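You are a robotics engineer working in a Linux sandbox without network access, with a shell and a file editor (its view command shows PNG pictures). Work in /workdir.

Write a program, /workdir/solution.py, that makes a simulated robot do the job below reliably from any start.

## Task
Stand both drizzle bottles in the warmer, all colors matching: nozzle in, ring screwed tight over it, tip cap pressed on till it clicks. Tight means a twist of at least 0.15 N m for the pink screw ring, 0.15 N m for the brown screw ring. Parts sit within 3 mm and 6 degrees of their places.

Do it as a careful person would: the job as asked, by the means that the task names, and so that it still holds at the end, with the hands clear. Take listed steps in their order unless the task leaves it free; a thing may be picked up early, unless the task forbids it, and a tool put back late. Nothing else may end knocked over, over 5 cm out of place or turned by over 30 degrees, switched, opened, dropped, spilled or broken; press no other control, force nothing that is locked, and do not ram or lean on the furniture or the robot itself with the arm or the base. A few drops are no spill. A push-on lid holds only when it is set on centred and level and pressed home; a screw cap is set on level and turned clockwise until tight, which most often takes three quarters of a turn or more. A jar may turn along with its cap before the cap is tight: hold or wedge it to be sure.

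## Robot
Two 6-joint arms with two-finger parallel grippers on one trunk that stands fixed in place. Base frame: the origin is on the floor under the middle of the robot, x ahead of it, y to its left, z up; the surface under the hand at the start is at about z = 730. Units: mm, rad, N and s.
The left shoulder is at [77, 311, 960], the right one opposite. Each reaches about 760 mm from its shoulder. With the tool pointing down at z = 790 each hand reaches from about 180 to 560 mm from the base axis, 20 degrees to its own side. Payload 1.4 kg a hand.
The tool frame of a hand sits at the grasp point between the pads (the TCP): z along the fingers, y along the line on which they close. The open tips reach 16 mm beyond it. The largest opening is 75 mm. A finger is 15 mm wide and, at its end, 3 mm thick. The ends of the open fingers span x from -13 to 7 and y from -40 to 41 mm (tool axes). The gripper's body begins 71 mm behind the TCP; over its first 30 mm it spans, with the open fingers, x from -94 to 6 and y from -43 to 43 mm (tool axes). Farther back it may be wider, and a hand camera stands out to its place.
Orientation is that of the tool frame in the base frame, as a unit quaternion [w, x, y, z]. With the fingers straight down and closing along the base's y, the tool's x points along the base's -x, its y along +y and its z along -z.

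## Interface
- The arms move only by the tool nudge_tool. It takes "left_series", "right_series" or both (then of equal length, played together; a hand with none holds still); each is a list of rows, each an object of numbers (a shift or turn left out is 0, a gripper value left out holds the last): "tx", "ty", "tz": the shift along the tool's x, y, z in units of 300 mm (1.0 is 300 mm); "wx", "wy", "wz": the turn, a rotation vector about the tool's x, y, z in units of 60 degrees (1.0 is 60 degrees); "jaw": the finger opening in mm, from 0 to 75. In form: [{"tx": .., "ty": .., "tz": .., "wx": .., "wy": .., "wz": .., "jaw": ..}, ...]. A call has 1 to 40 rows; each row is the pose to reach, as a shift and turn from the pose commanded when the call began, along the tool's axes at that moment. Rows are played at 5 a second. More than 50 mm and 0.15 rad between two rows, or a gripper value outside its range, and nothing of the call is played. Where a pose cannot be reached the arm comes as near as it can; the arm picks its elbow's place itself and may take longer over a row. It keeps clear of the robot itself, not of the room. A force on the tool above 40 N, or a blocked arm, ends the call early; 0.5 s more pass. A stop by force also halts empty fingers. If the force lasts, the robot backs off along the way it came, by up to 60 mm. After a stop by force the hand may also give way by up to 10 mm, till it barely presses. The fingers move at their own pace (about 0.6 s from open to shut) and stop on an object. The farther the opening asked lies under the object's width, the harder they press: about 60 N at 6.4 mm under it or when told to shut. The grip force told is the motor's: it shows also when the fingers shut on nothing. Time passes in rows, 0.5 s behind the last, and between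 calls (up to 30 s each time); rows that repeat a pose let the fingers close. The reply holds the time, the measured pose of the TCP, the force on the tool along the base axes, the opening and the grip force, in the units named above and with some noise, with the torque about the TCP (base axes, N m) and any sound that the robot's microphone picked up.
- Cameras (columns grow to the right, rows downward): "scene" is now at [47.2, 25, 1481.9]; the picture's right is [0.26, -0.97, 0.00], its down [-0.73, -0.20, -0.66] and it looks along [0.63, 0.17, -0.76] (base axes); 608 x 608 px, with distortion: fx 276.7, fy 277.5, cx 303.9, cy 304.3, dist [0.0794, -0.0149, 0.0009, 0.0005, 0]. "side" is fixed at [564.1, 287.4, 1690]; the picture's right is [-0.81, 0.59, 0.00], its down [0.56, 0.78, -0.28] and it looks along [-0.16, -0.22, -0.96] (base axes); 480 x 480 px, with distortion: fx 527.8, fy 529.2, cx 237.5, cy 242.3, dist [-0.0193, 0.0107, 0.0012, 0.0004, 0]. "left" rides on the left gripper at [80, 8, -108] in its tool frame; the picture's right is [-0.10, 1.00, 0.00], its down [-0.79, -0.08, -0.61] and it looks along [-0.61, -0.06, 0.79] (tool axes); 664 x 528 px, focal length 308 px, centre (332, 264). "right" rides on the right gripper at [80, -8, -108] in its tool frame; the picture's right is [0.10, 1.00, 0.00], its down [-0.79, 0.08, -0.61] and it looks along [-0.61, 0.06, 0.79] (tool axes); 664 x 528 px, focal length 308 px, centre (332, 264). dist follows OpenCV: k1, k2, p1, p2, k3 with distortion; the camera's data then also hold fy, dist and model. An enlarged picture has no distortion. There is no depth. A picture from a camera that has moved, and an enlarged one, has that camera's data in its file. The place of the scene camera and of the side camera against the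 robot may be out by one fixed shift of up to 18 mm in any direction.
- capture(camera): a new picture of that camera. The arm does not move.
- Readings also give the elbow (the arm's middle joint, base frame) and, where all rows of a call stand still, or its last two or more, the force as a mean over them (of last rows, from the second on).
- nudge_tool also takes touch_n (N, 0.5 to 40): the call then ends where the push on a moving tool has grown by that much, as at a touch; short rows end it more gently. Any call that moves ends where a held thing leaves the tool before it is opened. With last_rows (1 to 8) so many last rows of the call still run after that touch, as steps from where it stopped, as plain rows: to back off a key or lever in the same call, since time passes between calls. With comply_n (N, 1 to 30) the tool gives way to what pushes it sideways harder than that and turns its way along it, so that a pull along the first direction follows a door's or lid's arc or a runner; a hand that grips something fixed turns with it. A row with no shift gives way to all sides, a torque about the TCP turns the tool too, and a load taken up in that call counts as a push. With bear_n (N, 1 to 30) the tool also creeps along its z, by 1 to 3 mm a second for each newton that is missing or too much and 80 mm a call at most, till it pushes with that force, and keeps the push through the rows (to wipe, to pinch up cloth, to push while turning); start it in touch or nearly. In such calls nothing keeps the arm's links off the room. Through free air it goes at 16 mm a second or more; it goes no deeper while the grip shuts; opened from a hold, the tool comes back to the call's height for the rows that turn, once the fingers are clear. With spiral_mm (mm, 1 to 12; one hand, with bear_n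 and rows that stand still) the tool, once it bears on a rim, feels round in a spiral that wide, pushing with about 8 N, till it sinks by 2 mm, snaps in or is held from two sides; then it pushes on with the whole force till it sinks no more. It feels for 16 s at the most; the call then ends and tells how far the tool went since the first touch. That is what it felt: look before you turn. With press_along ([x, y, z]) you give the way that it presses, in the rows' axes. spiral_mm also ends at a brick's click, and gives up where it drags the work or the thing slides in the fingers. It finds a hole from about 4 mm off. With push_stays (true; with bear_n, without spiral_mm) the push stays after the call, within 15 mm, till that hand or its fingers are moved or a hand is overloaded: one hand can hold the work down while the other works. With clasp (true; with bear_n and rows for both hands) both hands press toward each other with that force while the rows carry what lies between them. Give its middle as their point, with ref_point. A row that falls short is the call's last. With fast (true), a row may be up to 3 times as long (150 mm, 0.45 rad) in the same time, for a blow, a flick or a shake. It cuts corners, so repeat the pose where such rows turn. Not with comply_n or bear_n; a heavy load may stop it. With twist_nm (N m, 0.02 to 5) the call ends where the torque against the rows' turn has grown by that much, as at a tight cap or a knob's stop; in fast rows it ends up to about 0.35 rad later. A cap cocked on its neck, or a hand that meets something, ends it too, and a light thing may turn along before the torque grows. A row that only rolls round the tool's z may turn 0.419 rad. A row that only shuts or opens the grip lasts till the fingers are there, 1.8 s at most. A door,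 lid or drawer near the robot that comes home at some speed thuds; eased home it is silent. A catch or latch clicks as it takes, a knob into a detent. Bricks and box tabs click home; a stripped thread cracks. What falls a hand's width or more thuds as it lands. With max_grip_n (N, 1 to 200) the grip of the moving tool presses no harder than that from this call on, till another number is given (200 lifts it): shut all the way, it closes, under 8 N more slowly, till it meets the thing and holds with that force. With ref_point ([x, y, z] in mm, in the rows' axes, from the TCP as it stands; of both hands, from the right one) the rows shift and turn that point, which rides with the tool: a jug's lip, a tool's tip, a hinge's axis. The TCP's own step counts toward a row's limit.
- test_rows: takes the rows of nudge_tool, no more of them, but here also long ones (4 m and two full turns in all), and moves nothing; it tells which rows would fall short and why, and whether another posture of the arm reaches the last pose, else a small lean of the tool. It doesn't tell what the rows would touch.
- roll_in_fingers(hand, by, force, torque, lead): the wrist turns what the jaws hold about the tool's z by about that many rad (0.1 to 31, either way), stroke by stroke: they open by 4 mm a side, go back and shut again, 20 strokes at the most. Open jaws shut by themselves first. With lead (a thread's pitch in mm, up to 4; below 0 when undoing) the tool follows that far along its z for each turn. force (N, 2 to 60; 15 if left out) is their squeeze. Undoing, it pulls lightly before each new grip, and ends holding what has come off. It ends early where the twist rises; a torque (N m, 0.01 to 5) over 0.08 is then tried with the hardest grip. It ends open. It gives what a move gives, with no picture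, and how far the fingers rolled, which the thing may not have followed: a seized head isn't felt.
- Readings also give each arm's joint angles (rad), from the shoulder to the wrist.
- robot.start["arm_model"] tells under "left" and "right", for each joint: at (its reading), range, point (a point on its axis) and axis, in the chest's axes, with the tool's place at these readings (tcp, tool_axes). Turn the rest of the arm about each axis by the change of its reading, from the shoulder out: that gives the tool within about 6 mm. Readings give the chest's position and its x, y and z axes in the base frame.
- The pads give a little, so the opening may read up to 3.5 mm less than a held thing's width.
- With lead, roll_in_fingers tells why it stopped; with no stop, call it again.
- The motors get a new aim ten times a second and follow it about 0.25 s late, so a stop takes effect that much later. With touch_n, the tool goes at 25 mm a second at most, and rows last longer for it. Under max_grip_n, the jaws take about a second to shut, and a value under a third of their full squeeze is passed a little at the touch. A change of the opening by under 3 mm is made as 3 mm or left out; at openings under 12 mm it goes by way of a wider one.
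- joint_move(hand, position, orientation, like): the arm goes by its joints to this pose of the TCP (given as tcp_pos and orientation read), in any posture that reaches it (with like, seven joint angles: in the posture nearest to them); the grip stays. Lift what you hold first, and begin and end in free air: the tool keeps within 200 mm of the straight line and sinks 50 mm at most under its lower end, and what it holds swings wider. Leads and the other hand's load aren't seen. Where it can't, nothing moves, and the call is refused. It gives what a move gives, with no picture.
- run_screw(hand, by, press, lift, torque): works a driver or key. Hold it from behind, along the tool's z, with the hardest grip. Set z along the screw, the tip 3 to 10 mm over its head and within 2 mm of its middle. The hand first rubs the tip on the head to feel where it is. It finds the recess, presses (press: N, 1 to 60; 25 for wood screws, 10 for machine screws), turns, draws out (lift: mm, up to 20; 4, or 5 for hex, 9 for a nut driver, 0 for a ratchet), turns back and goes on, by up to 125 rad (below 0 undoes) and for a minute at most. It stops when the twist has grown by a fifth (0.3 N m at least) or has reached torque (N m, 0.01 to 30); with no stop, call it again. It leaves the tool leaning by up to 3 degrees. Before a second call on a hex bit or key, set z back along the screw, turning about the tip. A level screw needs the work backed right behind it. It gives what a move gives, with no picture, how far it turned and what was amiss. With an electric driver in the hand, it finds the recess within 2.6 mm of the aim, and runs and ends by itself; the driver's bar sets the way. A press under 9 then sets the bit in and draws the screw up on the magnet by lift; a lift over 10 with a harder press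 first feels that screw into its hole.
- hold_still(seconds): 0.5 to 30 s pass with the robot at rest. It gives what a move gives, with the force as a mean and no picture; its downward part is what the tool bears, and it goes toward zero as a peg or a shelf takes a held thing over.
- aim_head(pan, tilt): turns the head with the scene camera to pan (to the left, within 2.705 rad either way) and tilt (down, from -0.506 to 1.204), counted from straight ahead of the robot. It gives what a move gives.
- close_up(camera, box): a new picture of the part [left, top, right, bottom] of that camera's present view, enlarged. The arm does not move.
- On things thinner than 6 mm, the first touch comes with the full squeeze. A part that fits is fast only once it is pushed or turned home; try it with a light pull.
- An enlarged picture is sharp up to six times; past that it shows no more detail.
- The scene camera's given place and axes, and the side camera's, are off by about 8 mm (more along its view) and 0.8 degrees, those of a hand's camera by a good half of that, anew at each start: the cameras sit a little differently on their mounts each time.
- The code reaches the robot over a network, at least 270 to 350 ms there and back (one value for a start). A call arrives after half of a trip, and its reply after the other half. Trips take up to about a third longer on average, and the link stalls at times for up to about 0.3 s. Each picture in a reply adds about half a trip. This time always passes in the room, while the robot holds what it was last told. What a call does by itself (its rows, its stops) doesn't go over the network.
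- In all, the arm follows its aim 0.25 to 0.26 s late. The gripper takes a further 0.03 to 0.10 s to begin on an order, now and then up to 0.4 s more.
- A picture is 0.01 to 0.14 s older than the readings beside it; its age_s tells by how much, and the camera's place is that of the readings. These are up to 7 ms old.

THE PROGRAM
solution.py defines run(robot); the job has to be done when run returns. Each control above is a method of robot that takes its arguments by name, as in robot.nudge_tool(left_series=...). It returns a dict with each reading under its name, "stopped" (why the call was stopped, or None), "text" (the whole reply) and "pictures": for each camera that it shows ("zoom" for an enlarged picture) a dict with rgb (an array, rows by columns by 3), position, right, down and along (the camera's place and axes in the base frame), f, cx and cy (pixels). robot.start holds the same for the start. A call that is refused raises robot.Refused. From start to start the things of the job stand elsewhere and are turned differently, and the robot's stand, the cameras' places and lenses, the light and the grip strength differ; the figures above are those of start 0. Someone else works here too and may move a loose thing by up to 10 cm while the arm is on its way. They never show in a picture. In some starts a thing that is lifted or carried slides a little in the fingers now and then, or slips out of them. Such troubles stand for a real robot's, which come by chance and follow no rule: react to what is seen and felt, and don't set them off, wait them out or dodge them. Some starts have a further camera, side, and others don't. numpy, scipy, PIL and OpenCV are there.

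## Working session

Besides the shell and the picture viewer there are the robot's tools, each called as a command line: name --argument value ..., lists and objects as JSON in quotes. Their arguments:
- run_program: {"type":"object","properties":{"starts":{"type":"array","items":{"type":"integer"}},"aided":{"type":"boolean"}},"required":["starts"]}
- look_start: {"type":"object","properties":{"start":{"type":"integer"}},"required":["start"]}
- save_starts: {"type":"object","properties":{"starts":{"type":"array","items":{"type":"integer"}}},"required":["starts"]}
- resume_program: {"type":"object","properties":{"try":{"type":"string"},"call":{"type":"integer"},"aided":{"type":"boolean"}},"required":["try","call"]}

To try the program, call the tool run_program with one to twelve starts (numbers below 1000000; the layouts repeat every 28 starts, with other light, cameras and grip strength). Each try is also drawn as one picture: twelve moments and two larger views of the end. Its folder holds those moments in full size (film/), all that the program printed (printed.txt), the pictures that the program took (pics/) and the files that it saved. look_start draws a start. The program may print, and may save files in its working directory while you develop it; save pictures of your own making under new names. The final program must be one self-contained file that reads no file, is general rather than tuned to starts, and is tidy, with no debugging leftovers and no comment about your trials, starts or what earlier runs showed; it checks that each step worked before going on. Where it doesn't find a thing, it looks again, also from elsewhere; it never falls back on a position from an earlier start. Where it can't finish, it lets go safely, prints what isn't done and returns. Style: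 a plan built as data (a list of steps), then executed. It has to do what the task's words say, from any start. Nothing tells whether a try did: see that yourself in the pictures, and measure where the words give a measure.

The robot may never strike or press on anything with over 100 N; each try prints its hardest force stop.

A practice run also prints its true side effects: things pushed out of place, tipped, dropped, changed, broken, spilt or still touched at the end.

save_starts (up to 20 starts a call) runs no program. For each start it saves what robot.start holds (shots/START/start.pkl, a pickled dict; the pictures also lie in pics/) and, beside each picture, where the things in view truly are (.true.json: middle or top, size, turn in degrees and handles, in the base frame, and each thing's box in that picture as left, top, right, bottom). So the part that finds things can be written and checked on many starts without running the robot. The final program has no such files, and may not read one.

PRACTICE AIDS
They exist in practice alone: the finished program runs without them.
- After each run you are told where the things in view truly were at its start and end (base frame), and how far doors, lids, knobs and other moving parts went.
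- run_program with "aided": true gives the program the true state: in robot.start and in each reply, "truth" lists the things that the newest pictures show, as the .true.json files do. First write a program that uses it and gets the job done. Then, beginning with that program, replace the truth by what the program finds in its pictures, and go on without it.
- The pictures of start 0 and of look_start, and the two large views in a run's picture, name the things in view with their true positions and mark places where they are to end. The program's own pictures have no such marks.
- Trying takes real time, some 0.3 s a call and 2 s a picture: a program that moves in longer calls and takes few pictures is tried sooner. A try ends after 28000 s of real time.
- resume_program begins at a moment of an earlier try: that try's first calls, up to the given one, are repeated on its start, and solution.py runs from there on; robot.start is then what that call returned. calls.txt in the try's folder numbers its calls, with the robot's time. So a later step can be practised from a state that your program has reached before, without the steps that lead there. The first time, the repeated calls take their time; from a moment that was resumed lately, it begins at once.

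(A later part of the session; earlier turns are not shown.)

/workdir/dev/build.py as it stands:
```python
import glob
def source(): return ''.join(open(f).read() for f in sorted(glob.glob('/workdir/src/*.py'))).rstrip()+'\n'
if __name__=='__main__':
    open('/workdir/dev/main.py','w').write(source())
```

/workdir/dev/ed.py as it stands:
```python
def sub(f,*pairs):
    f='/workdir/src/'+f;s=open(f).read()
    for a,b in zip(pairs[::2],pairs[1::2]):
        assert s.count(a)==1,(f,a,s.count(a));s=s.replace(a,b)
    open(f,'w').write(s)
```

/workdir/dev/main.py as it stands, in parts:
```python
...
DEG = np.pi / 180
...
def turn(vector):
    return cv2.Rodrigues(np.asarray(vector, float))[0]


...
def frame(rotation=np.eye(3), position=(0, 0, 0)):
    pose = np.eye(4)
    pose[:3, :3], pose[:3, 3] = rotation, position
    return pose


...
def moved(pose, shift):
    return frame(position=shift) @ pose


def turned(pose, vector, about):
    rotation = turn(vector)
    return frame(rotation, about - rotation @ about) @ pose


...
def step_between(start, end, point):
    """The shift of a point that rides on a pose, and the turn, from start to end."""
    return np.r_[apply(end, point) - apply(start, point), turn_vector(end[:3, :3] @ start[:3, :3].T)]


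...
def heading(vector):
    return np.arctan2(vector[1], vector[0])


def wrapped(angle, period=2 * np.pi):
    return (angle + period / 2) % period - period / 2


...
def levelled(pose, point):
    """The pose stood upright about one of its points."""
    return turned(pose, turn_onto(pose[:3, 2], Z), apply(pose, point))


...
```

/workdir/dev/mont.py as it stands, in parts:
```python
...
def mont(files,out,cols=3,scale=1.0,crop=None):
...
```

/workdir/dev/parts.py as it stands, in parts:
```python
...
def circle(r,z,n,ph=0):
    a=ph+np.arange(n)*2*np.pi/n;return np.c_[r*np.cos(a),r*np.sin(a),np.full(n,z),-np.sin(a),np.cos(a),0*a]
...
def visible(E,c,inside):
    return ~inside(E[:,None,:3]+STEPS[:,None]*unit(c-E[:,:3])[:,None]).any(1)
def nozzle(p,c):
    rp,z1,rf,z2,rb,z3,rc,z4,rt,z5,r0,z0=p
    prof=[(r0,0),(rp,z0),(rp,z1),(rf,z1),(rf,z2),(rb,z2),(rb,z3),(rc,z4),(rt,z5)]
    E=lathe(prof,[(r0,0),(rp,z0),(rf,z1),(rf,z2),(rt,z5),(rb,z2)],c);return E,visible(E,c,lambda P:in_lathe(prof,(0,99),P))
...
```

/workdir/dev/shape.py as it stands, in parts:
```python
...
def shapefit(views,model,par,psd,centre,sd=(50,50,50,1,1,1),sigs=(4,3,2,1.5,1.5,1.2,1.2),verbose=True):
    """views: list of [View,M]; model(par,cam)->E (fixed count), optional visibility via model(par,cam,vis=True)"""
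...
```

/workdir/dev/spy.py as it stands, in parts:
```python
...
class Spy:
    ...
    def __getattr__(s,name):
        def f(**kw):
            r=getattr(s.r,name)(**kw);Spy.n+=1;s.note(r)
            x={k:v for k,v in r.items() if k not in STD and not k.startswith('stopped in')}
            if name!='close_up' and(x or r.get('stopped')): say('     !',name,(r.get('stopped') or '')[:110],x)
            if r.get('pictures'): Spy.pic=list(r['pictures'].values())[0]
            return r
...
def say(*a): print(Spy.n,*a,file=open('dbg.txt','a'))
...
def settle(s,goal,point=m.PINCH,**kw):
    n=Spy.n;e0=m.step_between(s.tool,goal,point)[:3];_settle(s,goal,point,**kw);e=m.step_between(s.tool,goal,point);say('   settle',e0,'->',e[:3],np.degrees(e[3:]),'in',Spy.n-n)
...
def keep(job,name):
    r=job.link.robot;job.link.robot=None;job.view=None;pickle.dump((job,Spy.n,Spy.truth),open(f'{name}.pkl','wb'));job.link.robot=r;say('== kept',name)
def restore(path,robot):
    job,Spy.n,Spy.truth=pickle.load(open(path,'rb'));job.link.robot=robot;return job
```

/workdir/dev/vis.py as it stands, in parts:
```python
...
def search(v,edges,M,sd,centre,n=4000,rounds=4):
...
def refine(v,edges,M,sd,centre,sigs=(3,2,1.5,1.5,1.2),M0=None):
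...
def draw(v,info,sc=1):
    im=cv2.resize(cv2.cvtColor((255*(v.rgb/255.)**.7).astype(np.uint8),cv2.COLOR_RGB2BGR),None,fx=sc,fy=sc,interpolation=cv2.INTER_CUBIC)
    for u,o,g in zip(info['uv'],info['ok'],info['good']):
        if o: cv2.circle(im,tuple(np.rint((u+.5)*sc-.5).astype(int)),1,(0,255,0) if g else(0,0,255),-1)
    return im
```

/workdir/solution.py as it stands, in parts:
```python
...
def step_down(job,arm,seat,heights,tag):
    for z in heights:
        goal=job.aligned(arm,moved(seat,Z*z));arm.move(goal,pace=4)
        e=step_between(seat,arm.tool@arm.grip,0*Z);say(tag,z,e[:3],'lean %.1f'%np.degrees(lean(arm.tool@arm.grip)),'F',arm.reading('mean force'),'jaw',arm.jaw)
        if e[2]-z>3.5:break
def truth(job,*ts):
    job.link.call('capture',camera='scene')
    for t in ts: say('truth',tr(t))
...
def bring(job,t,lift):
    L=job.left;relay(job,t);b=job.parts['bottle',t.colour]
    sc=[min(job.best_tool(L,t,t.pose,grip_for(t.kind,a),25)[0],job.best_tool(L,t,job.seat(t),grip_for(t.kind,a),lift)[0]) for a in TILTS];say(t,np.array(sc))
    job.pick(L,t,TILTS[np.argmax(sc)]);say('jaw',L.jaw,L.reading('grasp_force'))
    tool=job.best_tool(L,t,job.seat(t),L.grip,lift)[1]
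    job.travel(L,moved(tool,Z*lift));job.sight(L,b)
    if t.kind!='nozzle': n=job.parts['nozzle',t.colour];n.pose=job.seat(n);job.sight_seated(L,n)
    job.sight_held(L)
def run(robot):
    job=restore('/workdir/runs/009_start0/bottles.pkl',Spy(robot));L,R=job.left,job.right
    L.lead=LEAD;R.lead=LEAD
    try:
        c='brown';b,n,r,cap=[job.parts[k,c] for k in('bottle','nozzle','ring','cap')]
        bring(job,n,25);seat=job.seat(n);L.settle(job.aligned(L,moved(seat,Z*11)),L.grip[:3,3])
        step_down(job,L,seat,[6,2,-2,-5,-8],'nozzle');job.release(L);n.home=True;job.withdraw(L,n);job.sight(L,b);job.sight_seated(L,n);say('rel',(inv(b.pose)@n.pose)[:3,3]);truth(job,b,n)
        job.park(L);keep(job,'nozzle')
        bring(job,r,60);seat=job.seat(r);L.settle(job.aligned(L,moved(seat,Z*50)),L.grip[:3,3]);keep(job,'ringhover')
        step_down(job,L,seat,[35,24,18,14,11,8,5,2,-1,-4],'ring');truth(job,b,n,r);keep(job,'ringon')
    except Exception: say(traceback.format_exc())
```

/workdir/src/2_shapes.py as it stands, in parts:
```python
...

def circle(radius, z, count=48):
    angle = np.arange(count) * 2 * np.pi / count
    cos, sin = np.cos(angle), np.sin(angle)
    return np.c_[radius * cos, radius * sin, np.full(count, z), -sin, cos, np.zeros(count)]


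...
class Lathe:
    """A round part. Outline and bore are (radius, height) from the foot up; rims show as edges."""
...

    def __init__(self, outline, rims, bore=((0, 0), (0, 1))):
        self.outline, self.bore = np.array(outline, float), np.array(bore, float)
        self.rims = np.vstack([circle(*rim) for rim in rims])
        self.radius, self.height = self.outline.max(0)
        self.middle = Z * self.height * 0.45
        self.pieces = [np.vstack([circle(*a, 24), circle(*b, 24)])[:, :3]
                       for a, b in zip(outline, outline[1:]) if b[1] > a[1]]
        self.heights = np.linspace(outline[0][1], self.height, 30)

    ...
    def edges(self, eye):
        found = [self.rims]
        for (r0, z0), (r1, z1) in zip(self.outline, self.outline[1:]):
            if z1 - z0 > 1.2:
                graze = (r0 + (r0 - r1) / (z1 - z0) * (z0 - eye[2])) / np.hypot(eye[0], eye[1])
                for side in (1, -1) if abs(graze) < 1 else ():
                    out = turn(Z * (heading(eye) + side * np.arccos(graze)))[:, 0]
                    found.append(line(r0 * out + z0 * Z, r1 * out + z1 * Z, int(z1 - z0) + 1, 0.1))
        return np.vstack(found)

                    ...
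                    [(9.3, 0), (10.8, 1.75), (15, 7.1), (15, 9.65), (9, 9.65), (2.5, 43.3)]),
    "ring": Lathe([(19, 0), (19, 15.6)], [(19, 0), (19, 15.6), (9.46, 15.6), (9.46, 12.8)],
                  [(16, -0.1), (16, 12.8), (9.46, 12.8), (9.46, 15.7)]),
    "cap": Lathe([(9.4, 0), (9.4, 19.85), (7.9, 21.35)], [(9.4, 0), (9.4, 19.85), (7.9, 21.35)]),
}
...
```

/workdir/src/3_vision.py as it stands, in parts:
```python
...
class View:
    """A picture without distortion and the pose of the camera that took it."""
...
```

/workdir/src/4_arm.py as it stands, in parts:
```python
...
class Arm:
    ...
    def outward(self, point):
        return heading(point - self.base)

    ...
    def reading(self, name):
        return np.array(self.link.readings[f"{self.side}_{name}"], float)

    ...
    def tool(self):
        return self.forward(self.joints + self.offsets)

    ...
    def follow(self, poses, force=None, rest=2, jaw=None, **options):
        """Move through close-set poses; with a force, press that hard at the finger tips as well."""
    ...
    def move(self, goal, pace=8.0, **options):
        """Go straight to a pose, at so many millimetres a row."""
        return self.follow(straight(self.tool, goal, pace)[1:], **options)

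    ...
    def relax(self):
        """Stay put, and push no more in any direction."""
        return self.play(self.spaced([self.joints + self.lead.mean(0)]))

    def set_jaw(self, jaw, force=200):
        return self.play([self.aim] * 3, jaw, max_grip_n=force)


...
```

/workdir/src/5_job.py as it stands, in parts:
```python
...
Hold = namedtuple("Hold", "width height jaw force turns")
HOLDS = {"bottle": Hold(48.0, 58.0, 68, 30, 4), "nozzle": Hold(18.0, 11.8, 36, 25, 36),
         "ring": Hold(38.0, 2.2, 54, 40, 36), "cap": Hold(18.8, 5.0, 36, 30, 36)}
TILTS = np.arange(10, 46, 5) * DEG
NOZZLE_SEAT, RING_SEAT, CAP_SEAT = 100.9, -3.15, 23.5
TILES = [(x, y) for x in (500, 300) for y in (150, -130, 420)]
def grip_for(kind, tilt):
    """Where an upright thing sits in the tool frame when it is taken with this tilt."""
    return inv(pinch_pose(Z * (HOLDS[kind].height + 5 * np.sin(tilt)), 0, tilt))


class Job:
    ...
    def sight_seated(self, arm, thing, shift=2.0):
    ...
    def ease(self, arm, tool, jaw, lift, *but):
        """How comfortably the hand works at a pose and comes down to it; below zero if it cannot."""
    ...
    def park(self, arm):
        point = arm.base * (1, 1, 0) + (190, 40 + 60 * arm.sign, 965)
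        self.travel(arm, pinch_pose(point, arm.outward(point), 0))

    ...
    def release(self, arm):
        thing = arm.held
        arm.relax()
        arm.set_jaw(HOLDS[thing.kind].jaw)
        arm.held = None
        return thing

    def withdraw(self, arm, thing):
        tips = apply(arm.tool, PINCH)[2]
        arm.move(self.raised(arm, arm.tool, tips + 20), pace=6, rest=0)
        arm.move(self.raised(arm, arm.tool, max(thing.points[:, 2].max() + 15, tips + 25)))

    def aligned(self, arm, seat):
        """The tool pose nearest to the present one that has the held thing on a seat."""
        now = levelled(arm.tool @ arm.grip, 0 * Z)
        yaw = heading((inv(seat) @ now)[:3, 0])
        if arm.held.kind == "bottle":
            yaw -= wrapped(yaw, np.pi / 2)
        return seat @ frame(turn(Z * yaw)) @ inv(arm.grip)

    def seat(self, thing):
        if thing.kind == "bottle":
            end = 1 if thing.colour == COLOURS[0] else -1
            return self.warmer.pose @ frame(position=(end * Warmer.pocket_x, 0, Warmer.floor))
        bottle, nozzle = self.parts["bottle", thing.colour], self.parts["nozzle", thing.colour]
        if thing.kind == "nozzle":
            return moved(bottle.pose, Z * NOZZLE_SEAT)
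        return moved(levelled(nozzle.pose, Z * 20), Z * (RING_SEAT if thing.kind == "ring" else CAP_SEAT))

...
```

View /workdir/dev/m1.png

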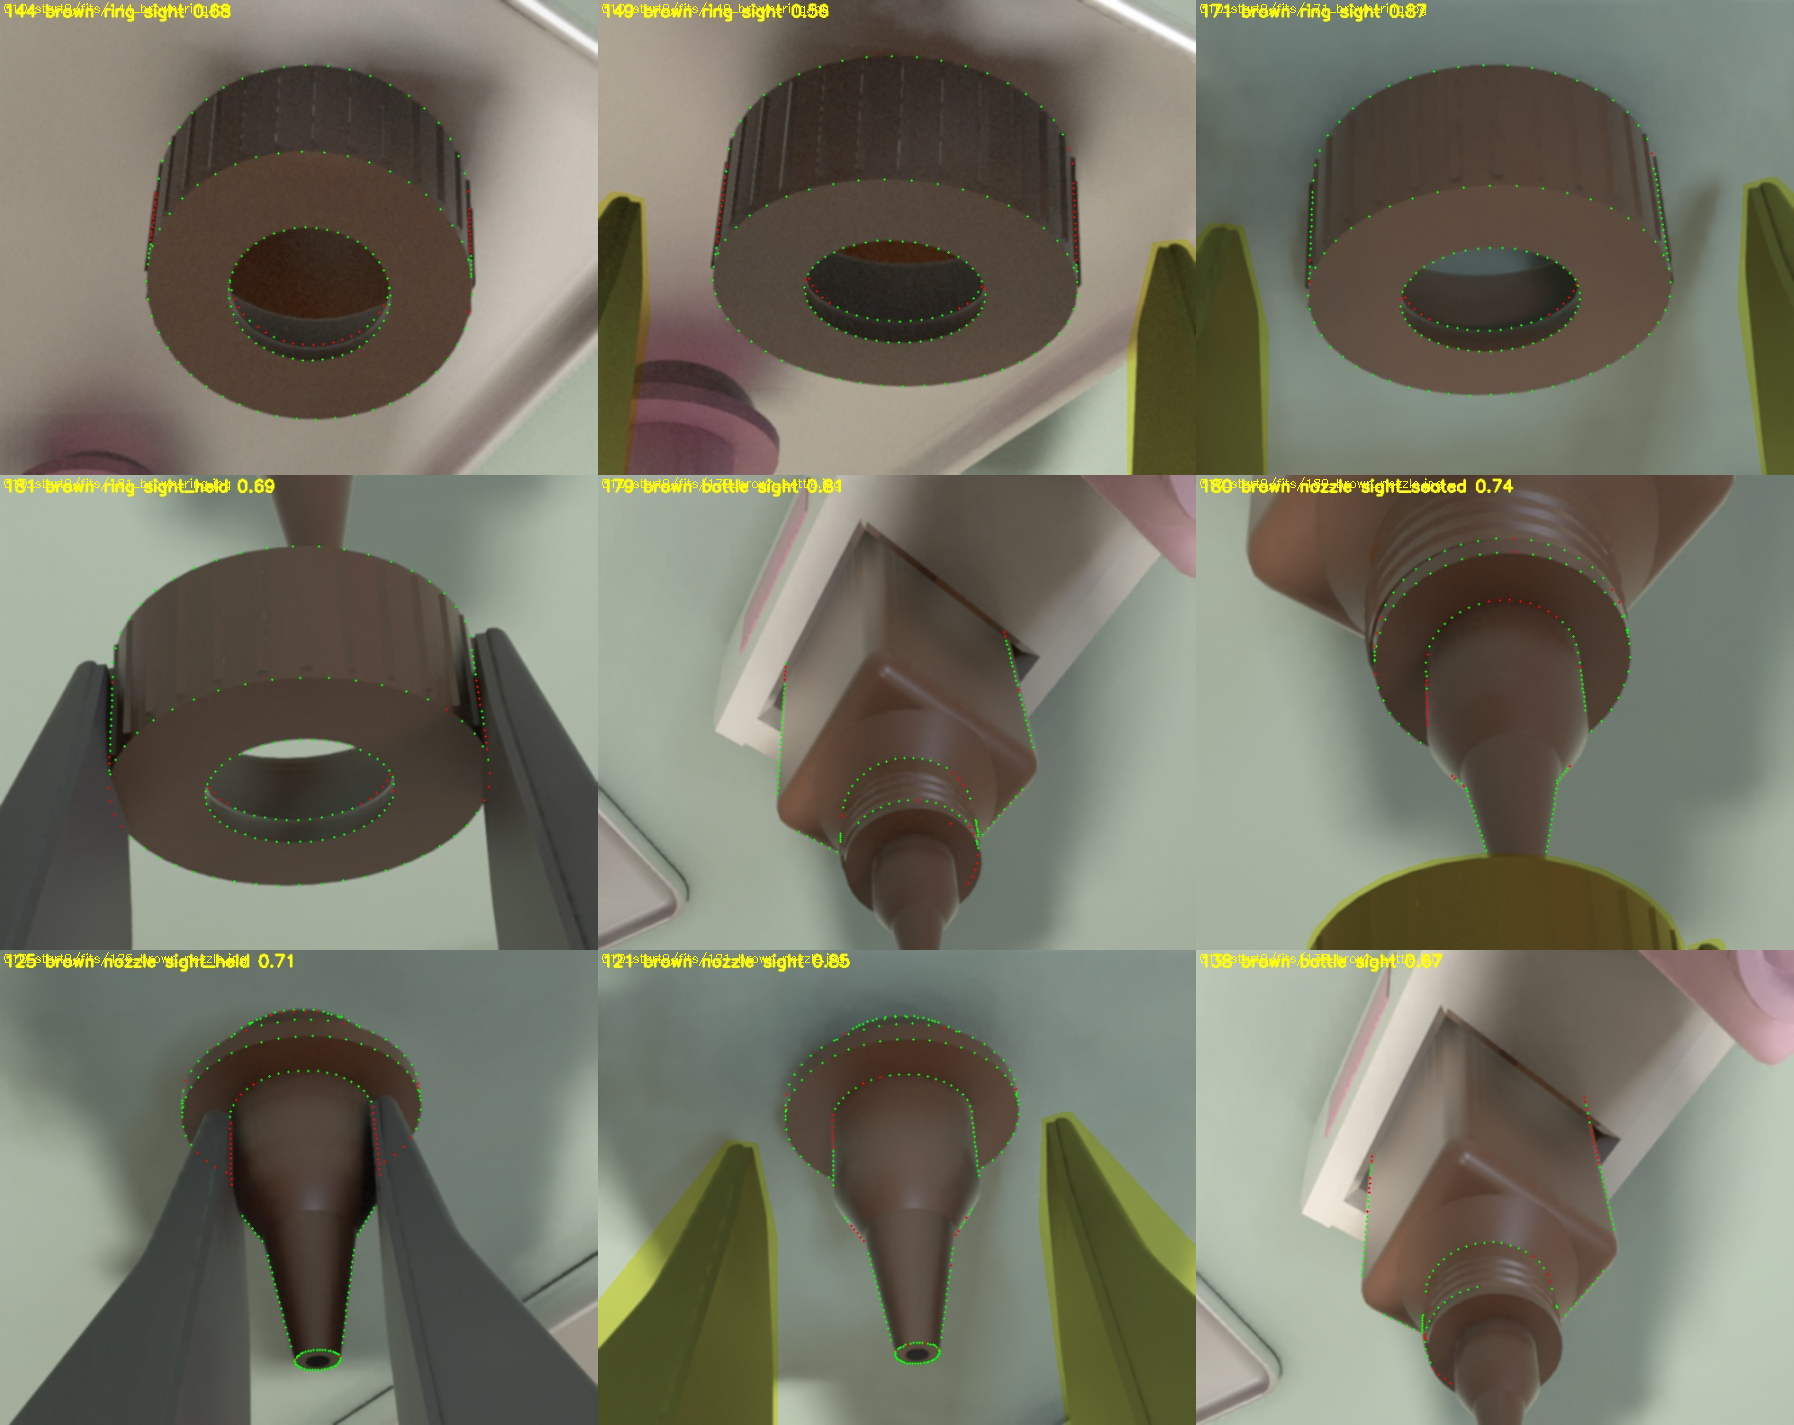

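```bash
cd /workdir; cat > dev/r2.py <<'EOF'
import sys;sys.path.insert(0,'dev')
from parts import *
import json
print({t['name']:t['size'] for t in json.load(open('shots/39/pics/000_side.true.json'))['things']})
L=pickle.load(open('runs/007_start14/log.pkl','rb'));Z=[e for e in L if e['name']=='close_up']
tr={t['name']:t for e in L for t in e.get('truth',[])};ims=[]
def ring2(p,c):
    r,h,rh,t,ri,t2=p
    E=np.vstack([circle(r,0,48),circle(r,h,48),circle(rh,h,48),circle(rh,h-t,48),circle(ri,0,48),circle(rh,h-t2,48)])
    def ins(P):
        q=np.hypot(P[...,0],P[...,1]);z=P[...,2];return (q<r-.05)&(z>0)&(z<h)&(q>np.where(z>h-t2+.05,rh,ri)+.05)
    return E,visible(E,c,ins)
V=[];p=np.array([19.5,16,9.7,2.,16,3.]);ed=lambda c:(lambda E,v:E[v])(*ring2(p,c))
for e in Z:
    if 'ring' not in e['tag']:continue
    v=View(e['pictures']['zoom']);t=tr[e['tag']];M=T(rz(np.radians(t['yaw'])),t['centre'][:2]+[734])
    M=search(v,ed,M,[4,4,4,.015,.015,0],[0,0,8],rounds=5);V.append([v,M])
p=shapefit(V,ring2,p,[.001,2,2,2,2,2],[0,0,8],sd=(50,50,50,.03,.03,1e-4),sigs=(6,6,4,4,3,3,2,2,1.5,1.5,1.5),verbose=False);print(p)
for v,M in V:
    M,I=refine(v,ed,M,[5,5,5,.01,.01,1e-4],[0,0,8]);ims.append(draw(v,I));print(I['q'],M[:3,3])
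mont(ims,'dev/m1.png',3,.95)
EOF
python3 dev/r2.py
```

```text
{'bottle warmer': [164.0, 74.0, 45.0], 'pink drizzle bottle': [48.0, 48.0, 108.0], 'pink nozzle': [30.0, 30.0, 43.0], 'brown drizzle bottle': [48.0, 48.0, 108.0], 'brown nozzle': [30.0, 30.0, 43.0], 'pink screw ring': [39.0, 39.0, 16.0], 'pink tip cap': [19.0, 19.0, 22.0], 'brown screw ring': [39.0, 39.0, 16.0], 'brown tip cap': [19.0, 19.0, 22.0], 'nozzle tray': [200.0, 140.0, 11.0], 'bottle tray': [170.0, 120.0, 11.0]}
sd [0.   0.01 0.   0.01 0.02 0.01]
[19.5  15.97  9.71  2.92 16.57  2.93]
0.8607594936708861 [ 464.71 -191.71  734.96]
0.75 [ 462.97 -193.8   734.46]
0.8529411764705882 [ 463.91 -190.59  734.24]
```

View /workdir/dev/m1.png

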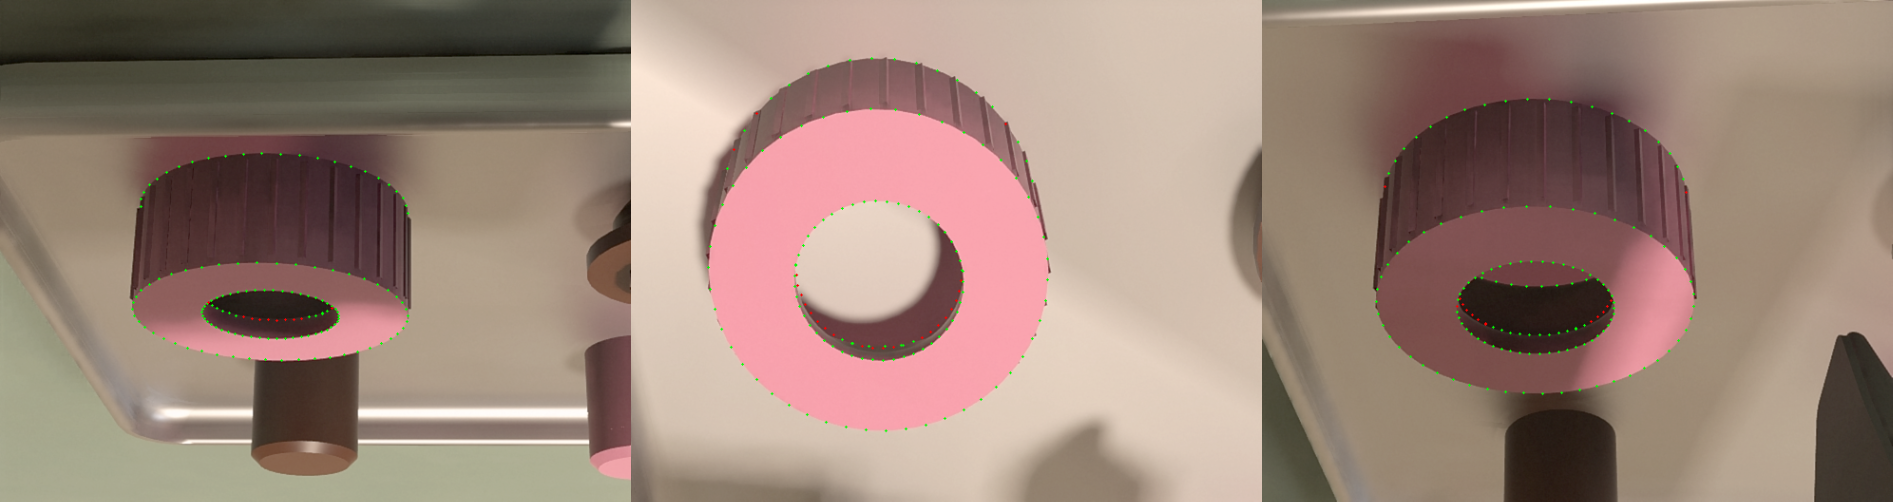

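```bash
cd /workdir; head -3 runs/010_start0/calls.txt; tail -2 runs/010_start0/calls.txt; python3 - <<'EOF'
import sys;sys.path.insert(0,'dev')
from ed import sub
sub('2_shapes.py','''Lathe([(19, 0), (19, 15.6)], [(19, 0), (19, 15.6), (9.46, 15.6), (9.46, 12.8)],
                  [(16, -0.1), (16, 12.8), (9.46, 12.8), (9.46, 15.7)]),''','''Lathe([(19.5, 0), (19.5, 16)], [(19.5, 0), (19.5, 16), (9.7, 16), (16.5, 0)],
                  [(16.5, -0.1), (16.5, 13), (9.7, 13), (9.7, 16.1)], smooth=False),''',
'Lathe([(9.4, 0), (9.4, 19.85), (7.9, 21.35)], [(9.4, 0), (9.4, 19.85), (7.9, 21.35)])','Lathe([(9.5, 0), (9.5, 20.1), (8, 21.6)], [(9.5, 0), (9.5, 20.1), (8, 21.6)])',
'bore=((0, 0), (0, 1))):\n        self.outline, self.bore = np.array(outline, float), np.array(bore, float)','bore=((0, 0), (0, 1)), smooth=True):\n        self.outline, self.bore, self.smooth = np.array(outline, float), np.array(bore, float), smooth',
'if z1 - z0 > 1.2:','if self.smooth and z1 - z0 > 1.2:',
'np.vstack([circle(*rim) for rim in rims])','np.vstack([circle(r, z, 12 + int(3 * r)) for r, z in rims])',
'def circle(radius, z, count=48):','def circle(radius, z, count):')
sub('5_job.py','Hold(38.0, 2.2','Hold(39.0, 2.2','Hold(18.8,','Hold(19.0,','100.9, -3.15','100.9, -3.35',
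'''        return moved(levelled(nozzle.pose, Z * 20), Z * (RING_SEAT''','''        return moved(levelled(nozzle.pose, Z * (10 if thing.kind == "ring" else 35)), Z * (RING_SEAT''')
s=open('dev/spy.py').read().replace("if name!='close_up' and","if name not in('close_up','capture') and");open('dev/spy.py','w').write(s)
s=open('solution.py').read()
s=s[:s.index('def run(')]+'''
def arc(job,L,r,grip,jaw):
    base=levelled(r.pose,0*Z);a0=L.outward(r.middle)-heading(-(base@inv(grip))[:3,0])
    A=a0+np.arange(-90,91,5)*DEG;ok=[job.ease(L,base@frame(turn(Z*a))@inv(grip),jaw,0,r,job.parts['bottle',r.colour],job.parts['nozzle',r.colour])>0 for a in A]
    say(''.join('.#'[int(o)] for o in ok));k=np.flatnonzero(ok);return base,A[k[0]],A[k[-1]]
def stroke(job,L,r,angle,nm):
    t0=L.tool;c=(t0@L.grip)[:3,3];n=int(angle/(6*DEG))+1
    rep=L.follow([turned(t0,-Z*angle*k/n,c) for k in range(1,n+1)],force=-2*Z,twist_nm=nm)
    d=step_between(t0,L.tool,L.grip[:3,3]);say('stroke %.0f'%np.degrees(angle),d[:3],np.degrees(d[3:]),'F',L.reading('ft_force'),'M',L.reading('moment').tolist(),L.jaw)
    return rep['stopped']
def run(robot):
    job=restore('/workdir/runs/010_start0/nozzle.pkl',Spy(robot));L,R=job.left,job.right
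    try:
        c='brown';b,n,r,cap=[job.parts[k,c] for k in('bottle','nozzle','ring','cap')]
        bring(job,r,60);seat=job.seat(r);L.settle(job.aligned(L,moved(seat,Z*50)),L.grip[:3,3])
        step_down(job,L,seat,[30,17,11,8,5,2,-1,-4,-7],'ring');L.relax();truth(job,b,n,r);keep(job,'ringon')
        for i in range(8):
            base,lo,hi=arc(job,L,r,L.grip,54)
            now=wrapped(heading((inv(base)@L.tool@L.grip)[:3,0])-lo-1)+1
            st=stroke(job,L,r,min(now,2.2),.2);truth(job,r,job.warmer)
            job.release(L)
            if st: break
            grip=grip_for('ring',25*DEG);base,lo,hi=arc(job,L,r,grip,54);tool=base@frame(turn(Z*hi))@inv(grip)
            L.move(tool,pace=25);on=inv(base)@tool;r.pose=base;job.sight_seated(L,r);L.settle(levelled(r.pose,Z*8)@on);L.set_jaw(0,40)
            L.held,L.grip=r,inv(L.tool)@levelled(r.pose,Z*8)
        job.withdraw(L,n);truth(job,b,n,r,job.warmer);job.park(L);keep(job,'screwed')
    except Exception: say(traceback.format_exc())
'''
open('solution.py','w').write(s)
EOF
python3 dev/build.py
```

```text
1 0.3 s close_up
2 1.6 s joint_move
3 5.3 s nudge_tool
189 365.0 s nudge_tool
190 365.4 s capture
```

resume_program --try "010_start0" --call 141 --aided true

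```text
start 0: the program ran to its end; ended at 541 s after 125 calls; force stops 0; side effects: brown ring is still touched; picture: runs/011_start0/film.png
truly, at the start (base frame, mm): bottle warmer middle [487.0, 169.0, 752.0], turned 123.0 degrees; pink drizzle bottle middle [505.0, 345.0, 788.0], turned -54.0 degrees; pink nozzle middle [538.0, -27.0, 755.0], turned 92.0 degrees; brown drizzle bottle middle [461.0, 412.0, 788.0], turned -54.0 degrees; brown nozzle middle [481.0, -90.0, 755.0], turned 92.0 degrees; pink screw ring middle [483.0, -150.0, 742.0], turned 92.0 degrees; pink tip cap middle [543.0, -87.0, 745.0], turned 92.0 degrees; brown screw ring middle [478.0, -30.0, 742.0], turned 92.0 degrees; brown tip cap middle [543.0, -147.0, 745.0], turned 92.0 degrees; nozzle tray middle [511.0, -89.0, 735.0], turned -88.0 degrees; bottle tray middle [481.0, 377.0, 735.0], turned -54.0 degrees
truly, at the end (base frame, mm): bottle warmer middle [487.0, 169.0, 752.0], turned 123.0 degrees; pink drizzle bottle middle [463.0, 207.0, 792.0], turned -147.0 degrees; pink nozzle middle [538.0, -27.0, 755.0], turned 92.0 degrees; brown drizzle bottle middle [244.0, 394.0, 919.0], turned 168.0 degrees; brown nozzle middle [270.0, 407.0, 981.0], turned 94.0 degrees; pink screw ring middle [483.0, -150.0, 742.0], turned 92.0 degrees; pink tip cap middle [543.0, -87.0, 745.0], turned 92.0 degrees; brown screw ring middle [263.0, 404.0, 967.0], turned -146.0 degrees; brown tip cap middle [543.0, -147.0, 745.0], turned 92.0 degrees; bottle tray middle [481.0, 377.0, 735.0], turned -54.0 degrees; nozzle tray middle [511.0, -89.0, 735.0], turned -88.0 degrees
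```

```bash
cd /workdir; ls runs | tail -1; cat runs/011*/dbg.txt | sed "s/'size': [^]]*], //"
```

```text
011_start0
141 brown ring [5.6 5.7 5.8 5.7 5.6 5.6 5.5 4.8]
144    fit brown ring (sight) q=0.83 n=157 at [483.8 -23.4 733.7] moved [ 1.3  0.7 -0.3] [-0.  -0.2 -0. ] lean 0.2
146    fit brown ring (sight) q=0.86 n=157 at [484.1 -24.4 733.4] moved [ 0.5 -1.   0. ] [-0.  -0.2 -0. ] lean 0.2
149    fit brown ring (sight) q=0.89 n=154 at [484.4 -25.9 733.5] moved [ 0.5 -1.3  0.2] [-0.2  0.1  0. ] lean 0.2
152    settle [ 0.1 -1.3 -5. ] -> [0.7 0.6 0.7] [-0.  -0.2  0. ] in 3
155    fit brown ring (sight_held) q=0.84 n=150 at [484.7 -26.6 750. ] moved [ 0.2 -0.   0.4] [ 0.   0.2 -0. ] lean 0.3
155 jaw 38.1 34.6 offsets [ -0.1   4.6  -4.6 -20.  -17.   22.7]
157 table 5 [-1.4 -1.2  5.5] lean 0.1 F [-0.7 -0.7  1. ] jaw 38.1
158 table -5 [ 0.4  0.7 -0.3] lean 0.1 F [-1.9 -2.4  4. ] jaw 38.1
163 brown ring [4.9 5.  5.  5.  4.9 4.8 4.8 4.7]
166    fit brown ring (sight) q=0.86 n=156 at [333.5 -21.8 733.5] moved [-1.2  2.9  3.5] [-1.1  0.5  0. ] lean 1.1
168    fit brown ring (sight) q=0.87 n=157 at [332.5 -22.4 733.2] moved [-1.1 -0.8 -0.1] [-0.9  0.4  0. ] lean 1.0
171    fit brown ring (sight) q=0.85 n=154 at [331.8 -22.  733.5] moved [-0.6 -0.   0.3] [-0.9  0.4  0. ] lean 1.0
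172    settle [-1.2 -0.2 -2.1] -> [-0.3 -0.4  0.9] [-0.  -0.   0.1] in 1
175    fit brown ring (sight_held) q=0.74 n=152 at [332.4 -22.6 755.9] moved [-0.2  0.2  0.6] [-0.9  0.4  0. ] lean 1.0
175 jaw 37.5 35.9
177    fit brown bottle (sight) q=0.71 n=136 at [502.1 128.7 737.8] moved [ 0.2  2.3 -0.9] [-0.2  0.2  0. ] lean 0.3
178    fit brown nozzle (sight_seated) q=0.84 n=148 at [502.3 129.6 839.6] moved [-0.2  0.6  0.9] [ 0.2  0.2 -0. ] lean 0.3
179    fit brown ring (sight_held) q=0.74 n=152 at [500.9 126.5 893.6] moved [ 0.1 -0.  -0.1] [ 0. -0. -0.] lean 0.2
180    settle [ 1.4  3.1 -7.3] -> [0.5 0.5 0.9] [ 0.1 -0.1 -0.3] in 1
181 ring 30 [ 1.6 -0.6 32.4] lean 0.2 F [-0.2 -0.5  0.5] jaw 37.5
182 ring 17 [ 1.   0.1 18.6] lean 0.2 F [ 0.4 -0.8  0.8] jaw 37.5
183 ring 11 [ 0.8 -0.2 11.5] lean 0.2 F [-0.2 -0.4  1.2] jaw 37.5
184 ring 8 [-0.2 -0.4  9.2] lean 0.1 F [-1.6  0.4  3.5] jaw 37.5
185 ring 5 [ 0.1 -0.4  9.1] lean 0.1 F [ 0.4 -0.6  6.7] jaw 37.5
187 truth {'name': 'brown drizzle bottle', 'centre': [512.0, 132.0, 792.0], 'yaw': -147.0, 'tilt': 0, 'foot_top_z': [738.0, 846.0]}
187 truth {'name': 'brown nozzle', 'centre': [513.0, 132.0, 861.0], 'yaw': 125.0, 'tilt': 0, 'foot_top_z': [839.0, 882.0]}
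187 truth {'name': 'brown screw ring', 'centre': [512.0, 132.0, 853.0], 'yaw': 144.0, 'tilt': 0, 'foot_top_z': [845.0, 861.0]}
187 == kept ringon
187 #####################################
188 stroke 93 [-1.6 -0.3 -1.2] [ -0.8  -0.  -93.2] F [-4.  -0.2  1.6] M [-0.02, -0.06, 0.01] 37.5
189 truth {'name': 'brown screw ring', 'centre': [512.0, 131.0, 852.0], 'yaw': 51.0, 'tilt': 0, 'foot_top_z': [844.0, 860.0]}
189 truth {'name': 'bottle warmer', 'centre': [487.0, 169.0, 752.0], 'yaw': 123.0, 'tilt': 0, 'foot_top_z': [730.0, 775.0]}
191 #####################################
193    fit brown ring (sight_seated) q=0.92 n=125 at [500.4 128.1 845.8] moved [-0.8 -0.2  0.4] [0.1 0.2 0. ] lean 0.2
196    settle [-1.5 -0.3  1.5] -> [-2.7  0.2 -0.6] [ 0.   0.6 -0.1] in 3
197 #####################################
198 stroke 126 [ 1.  -0.6 -3.3] [  -0.4   -0.2 -125.9] F [-2.   0.1 -0.6] M [-0.1, -0.04, 0.04] 37.5
199 truth {'name': 'brown screw ring', 'centre': [512.0, 131.0, 851.0], 'yaw': -75.0, 'tilt': 0, 'foot_top_z': [843.0, 859.0]}
199 truth {'name': 'bottle warmer', 'centre': [487.0, 169.0, 752.0], 'yaw': 123.0, 'tilt': 0, 'foot_top_z': [730.0, 775.0]}
201 #####################################
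203    fit brown ring (sight_seated) q=0.89 n=122 at [500.1 127.5 844.5] moved [-1.8  0.2  1.6] [0.  0.2 0. ] lean 0.2
206    settle [-2.  -0.7  1.6] -> [-1.4  0.1 -2.9] [ 0.2  0.4 -0.1] in 3
207 #####################################
208 stroke 126 [ 1.4  0.5 -2.7] [  -0.     0.4 -125.6] F [-1.1  0.   1.1] M [-0.09, -0.02, 0.01] 37.8
209 truth {'name': 'brown screw ring', 'centre': [510.0, 130.0, 851.0], 'yaw': 160.0, 'tilt': 1, 'foot_top_z': [842.0, 859.0]}
209 truth {'name': 'bottle warmer', 'centre': [487.0, 169.0, 752.0], 'yaw': 123.0, 'tilt': 0, 'foot_top_z': [730.0, 775.0]}
211 #####################################
213    fit brown ring (sight_seated) q=0.87 n=120 at [500.5 127.3 843.7] moved [-1.   0.5  1.2] [-0.   0.1  0. ] lean 0.1
216    settle [-1.   2.   0.2] -> [ 3.9 -1.1 -1.1] [-0.3 -0.8  0. ] in 3
217 #####################################
218 stroke 126 [-0.5  0.5 -2.8] [  -0.3    0.9 -125.8] F [-0.9 -0.3  1.5] M [0.01, -0.1, 0.06] 38.1
219 truth {'name': 'brown screw ring', 'centre': [512.0, 131.0, 849.0], 'yaw': 36.0, 'tilt': 0, 'foot_top_z': [841.0, 857.0]}
219 truth {'name': 'bottle warmer', 'centre': [487.0, 169.0, 752.0], 'yaw': 123.0, 'tilt': 0, 'foot_top_z': [730.0, 775.0]}
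221 #####################################
223    fit brown ring (sight_seated) q=0.88 n=120 at [500.2 127.3 842.7] moved [ 0.1 -0.3  1.4] [-0.1  0.2  0. ] lean 0.2
224    settle [-0.   0.9  2.2] -> [-0.3  0.6  0.5] [ 0.1 -0.1  0. ] in 1
225 #####################################
226 stroke 126 [ 0.6  0.4 -2.6] [  -0.1    0.1 -125.9] F [-2.1  0.9  0.3] M [-0.07, -0.01, 0.04] 38.1
227 truth {'name': 'brown screw ring', 'centre': [511.0, 130.0, 848.0], 'yaw': -90.0, 'tilt': 1, 'foot_top_z': [840.0, 856.0]}
227 truth {'name': 'bottle warmer', 'centre': [487.0, 169.0, 752.0], 'yaw': 123.0, 'tilt': 0, 'foot_top_z': [730.0, 775.0]}
229 #####################################
231    fit brown ring (sight_seated) q=0.83 n=119 at [500.2 127.2 841.5] moved [-0.6 -0.1  1.3] [-0.   0.3  0. ] lean 0.3
234    settle [-0.4 -0.1  2.5] -> [ 1.1 -0.6  1.5] [-0.1 -0.2  0. ] in 3
235 #####################################
236 stroke 126 [ 0.5  0.5 -3.3] [   0.1    0.  -125.7] F [-2.3 -0.2  0.1] M [-0.01, 0.03, 0.03] 37.8
237 truth {'name': 'brown screw ring', 'centre': [511.0, 131.0, 847.0], 'yaw': 144.0, 'tilt': 0, 'foot_top_z': [839.0, 855.0]}
237 truth {'name': 'bottle warmer', 'centre': [487.0, 169.0, 752.0], 'yaw': 123.0, 'tilt': 0, 'foot_top_z': [730.0, 775.0]}
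239 #####################################
241    fit brown ring (sight_seated) q=0.87 n=118 at [499.9 127.  840.5] moved [-0.4  0.7  1.7] [-0.   0.2 -0. ] lean 0.2
244    settle [0.2 1.  1.6] -> [-4.5  1.5 -4.8] [ 0.5  1.  -0.3] in 3
245 #####################################
246 stroke 126 [ 1.   1.  -2.7] [   0.5    0.2 -125.7] F [-2.2  0.5  0.7] M [-0.05, -0.02, 0.07] 37.2
247 truth {'name': 'brown screw ring', 'centre': [510.0, 129.0, 847.0], 'yaw': 20.0, 'tilt': 2, 'foot_top_z': [838.0, 856.0]}
247 truth {'name': 'bottle warmer', 'centre': [487.0, 169.0, 752.0], 'yaw': 123.0, 'tilt': 0, 'foot_top_z': [730.0, 775.0]}
249 #####################################
251    fit brown ring (sight_seated) q=0.88 n=117 at [500.6 127.8 839.5] moved [-0.1  0.2  0.9] [-0.   0.1 -0. ] lean 0.2
254    settle [-0.4  0.3  1.7] -> [ 0.2 -0.7 -1.9] [ 0.1 -0.  -0. ] in 3
255 #####################################
256 stroke 126 [-0.7  0.3 -2.8] [  -0.2    0.3 -125.7] F [-2.1  0.5  1.1] M [-0.03, -0.02, 0.01] 37.5
257 truth {'name': 'brown screw ring', 'centre': [511.0, 130.0, 845.0], 'yaw': -105.0, 'tilt': 1, 'foot_top_z': [837.0, 853.0]}
257 truth {'name': 'bottle warmer', 'centre': [487.0, 169.0, 752.0], 'yaw': 123.0, 'tilt': 0, 'foot_top_z': [730.0, 775.0]}
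259 #####################################
261    fit brown ring (sight_seated) q=0.81 n=115 at [500.  127.6 838.4] moved [ 0.3 -0.4  1.1] [-0.1  0.2  0. ] lean 0.3
261    settle [-0.1  0.2  1.3] -> [-0.1  0.2  1.3] [0.2 0.1 0.2] in 0
265 truth {'name': 'brown drizzle bottle', 'centre': [509.0, 132.0, 840.0], 'yaw': -148.0, 'tilt': 1, 'foot_top_z': [786.0, 895.0]}
265 truth {'name': 'brown nozzle', 'centre': [510.0, 131.0, 909.0], 'yaw': 134.0, 'tilt': 1, 'foot_top_z': [887.0, 931.0]}
265 truth {'name': 'brown screw ring', 'centre': [510.0, 131.0, 893.0], 'yaw': -105.0, 'tilt': 1, 'foot_top_z': [885.0, 902.0]}
265 truth {'name': 'bottle warmer', 'centre': [487.0, 169.0, 752.0], 'yaw': 123.0, 'tilt': 0, 'foot_top_z': [730.0, 775.0]}
266 == kept screwed
```

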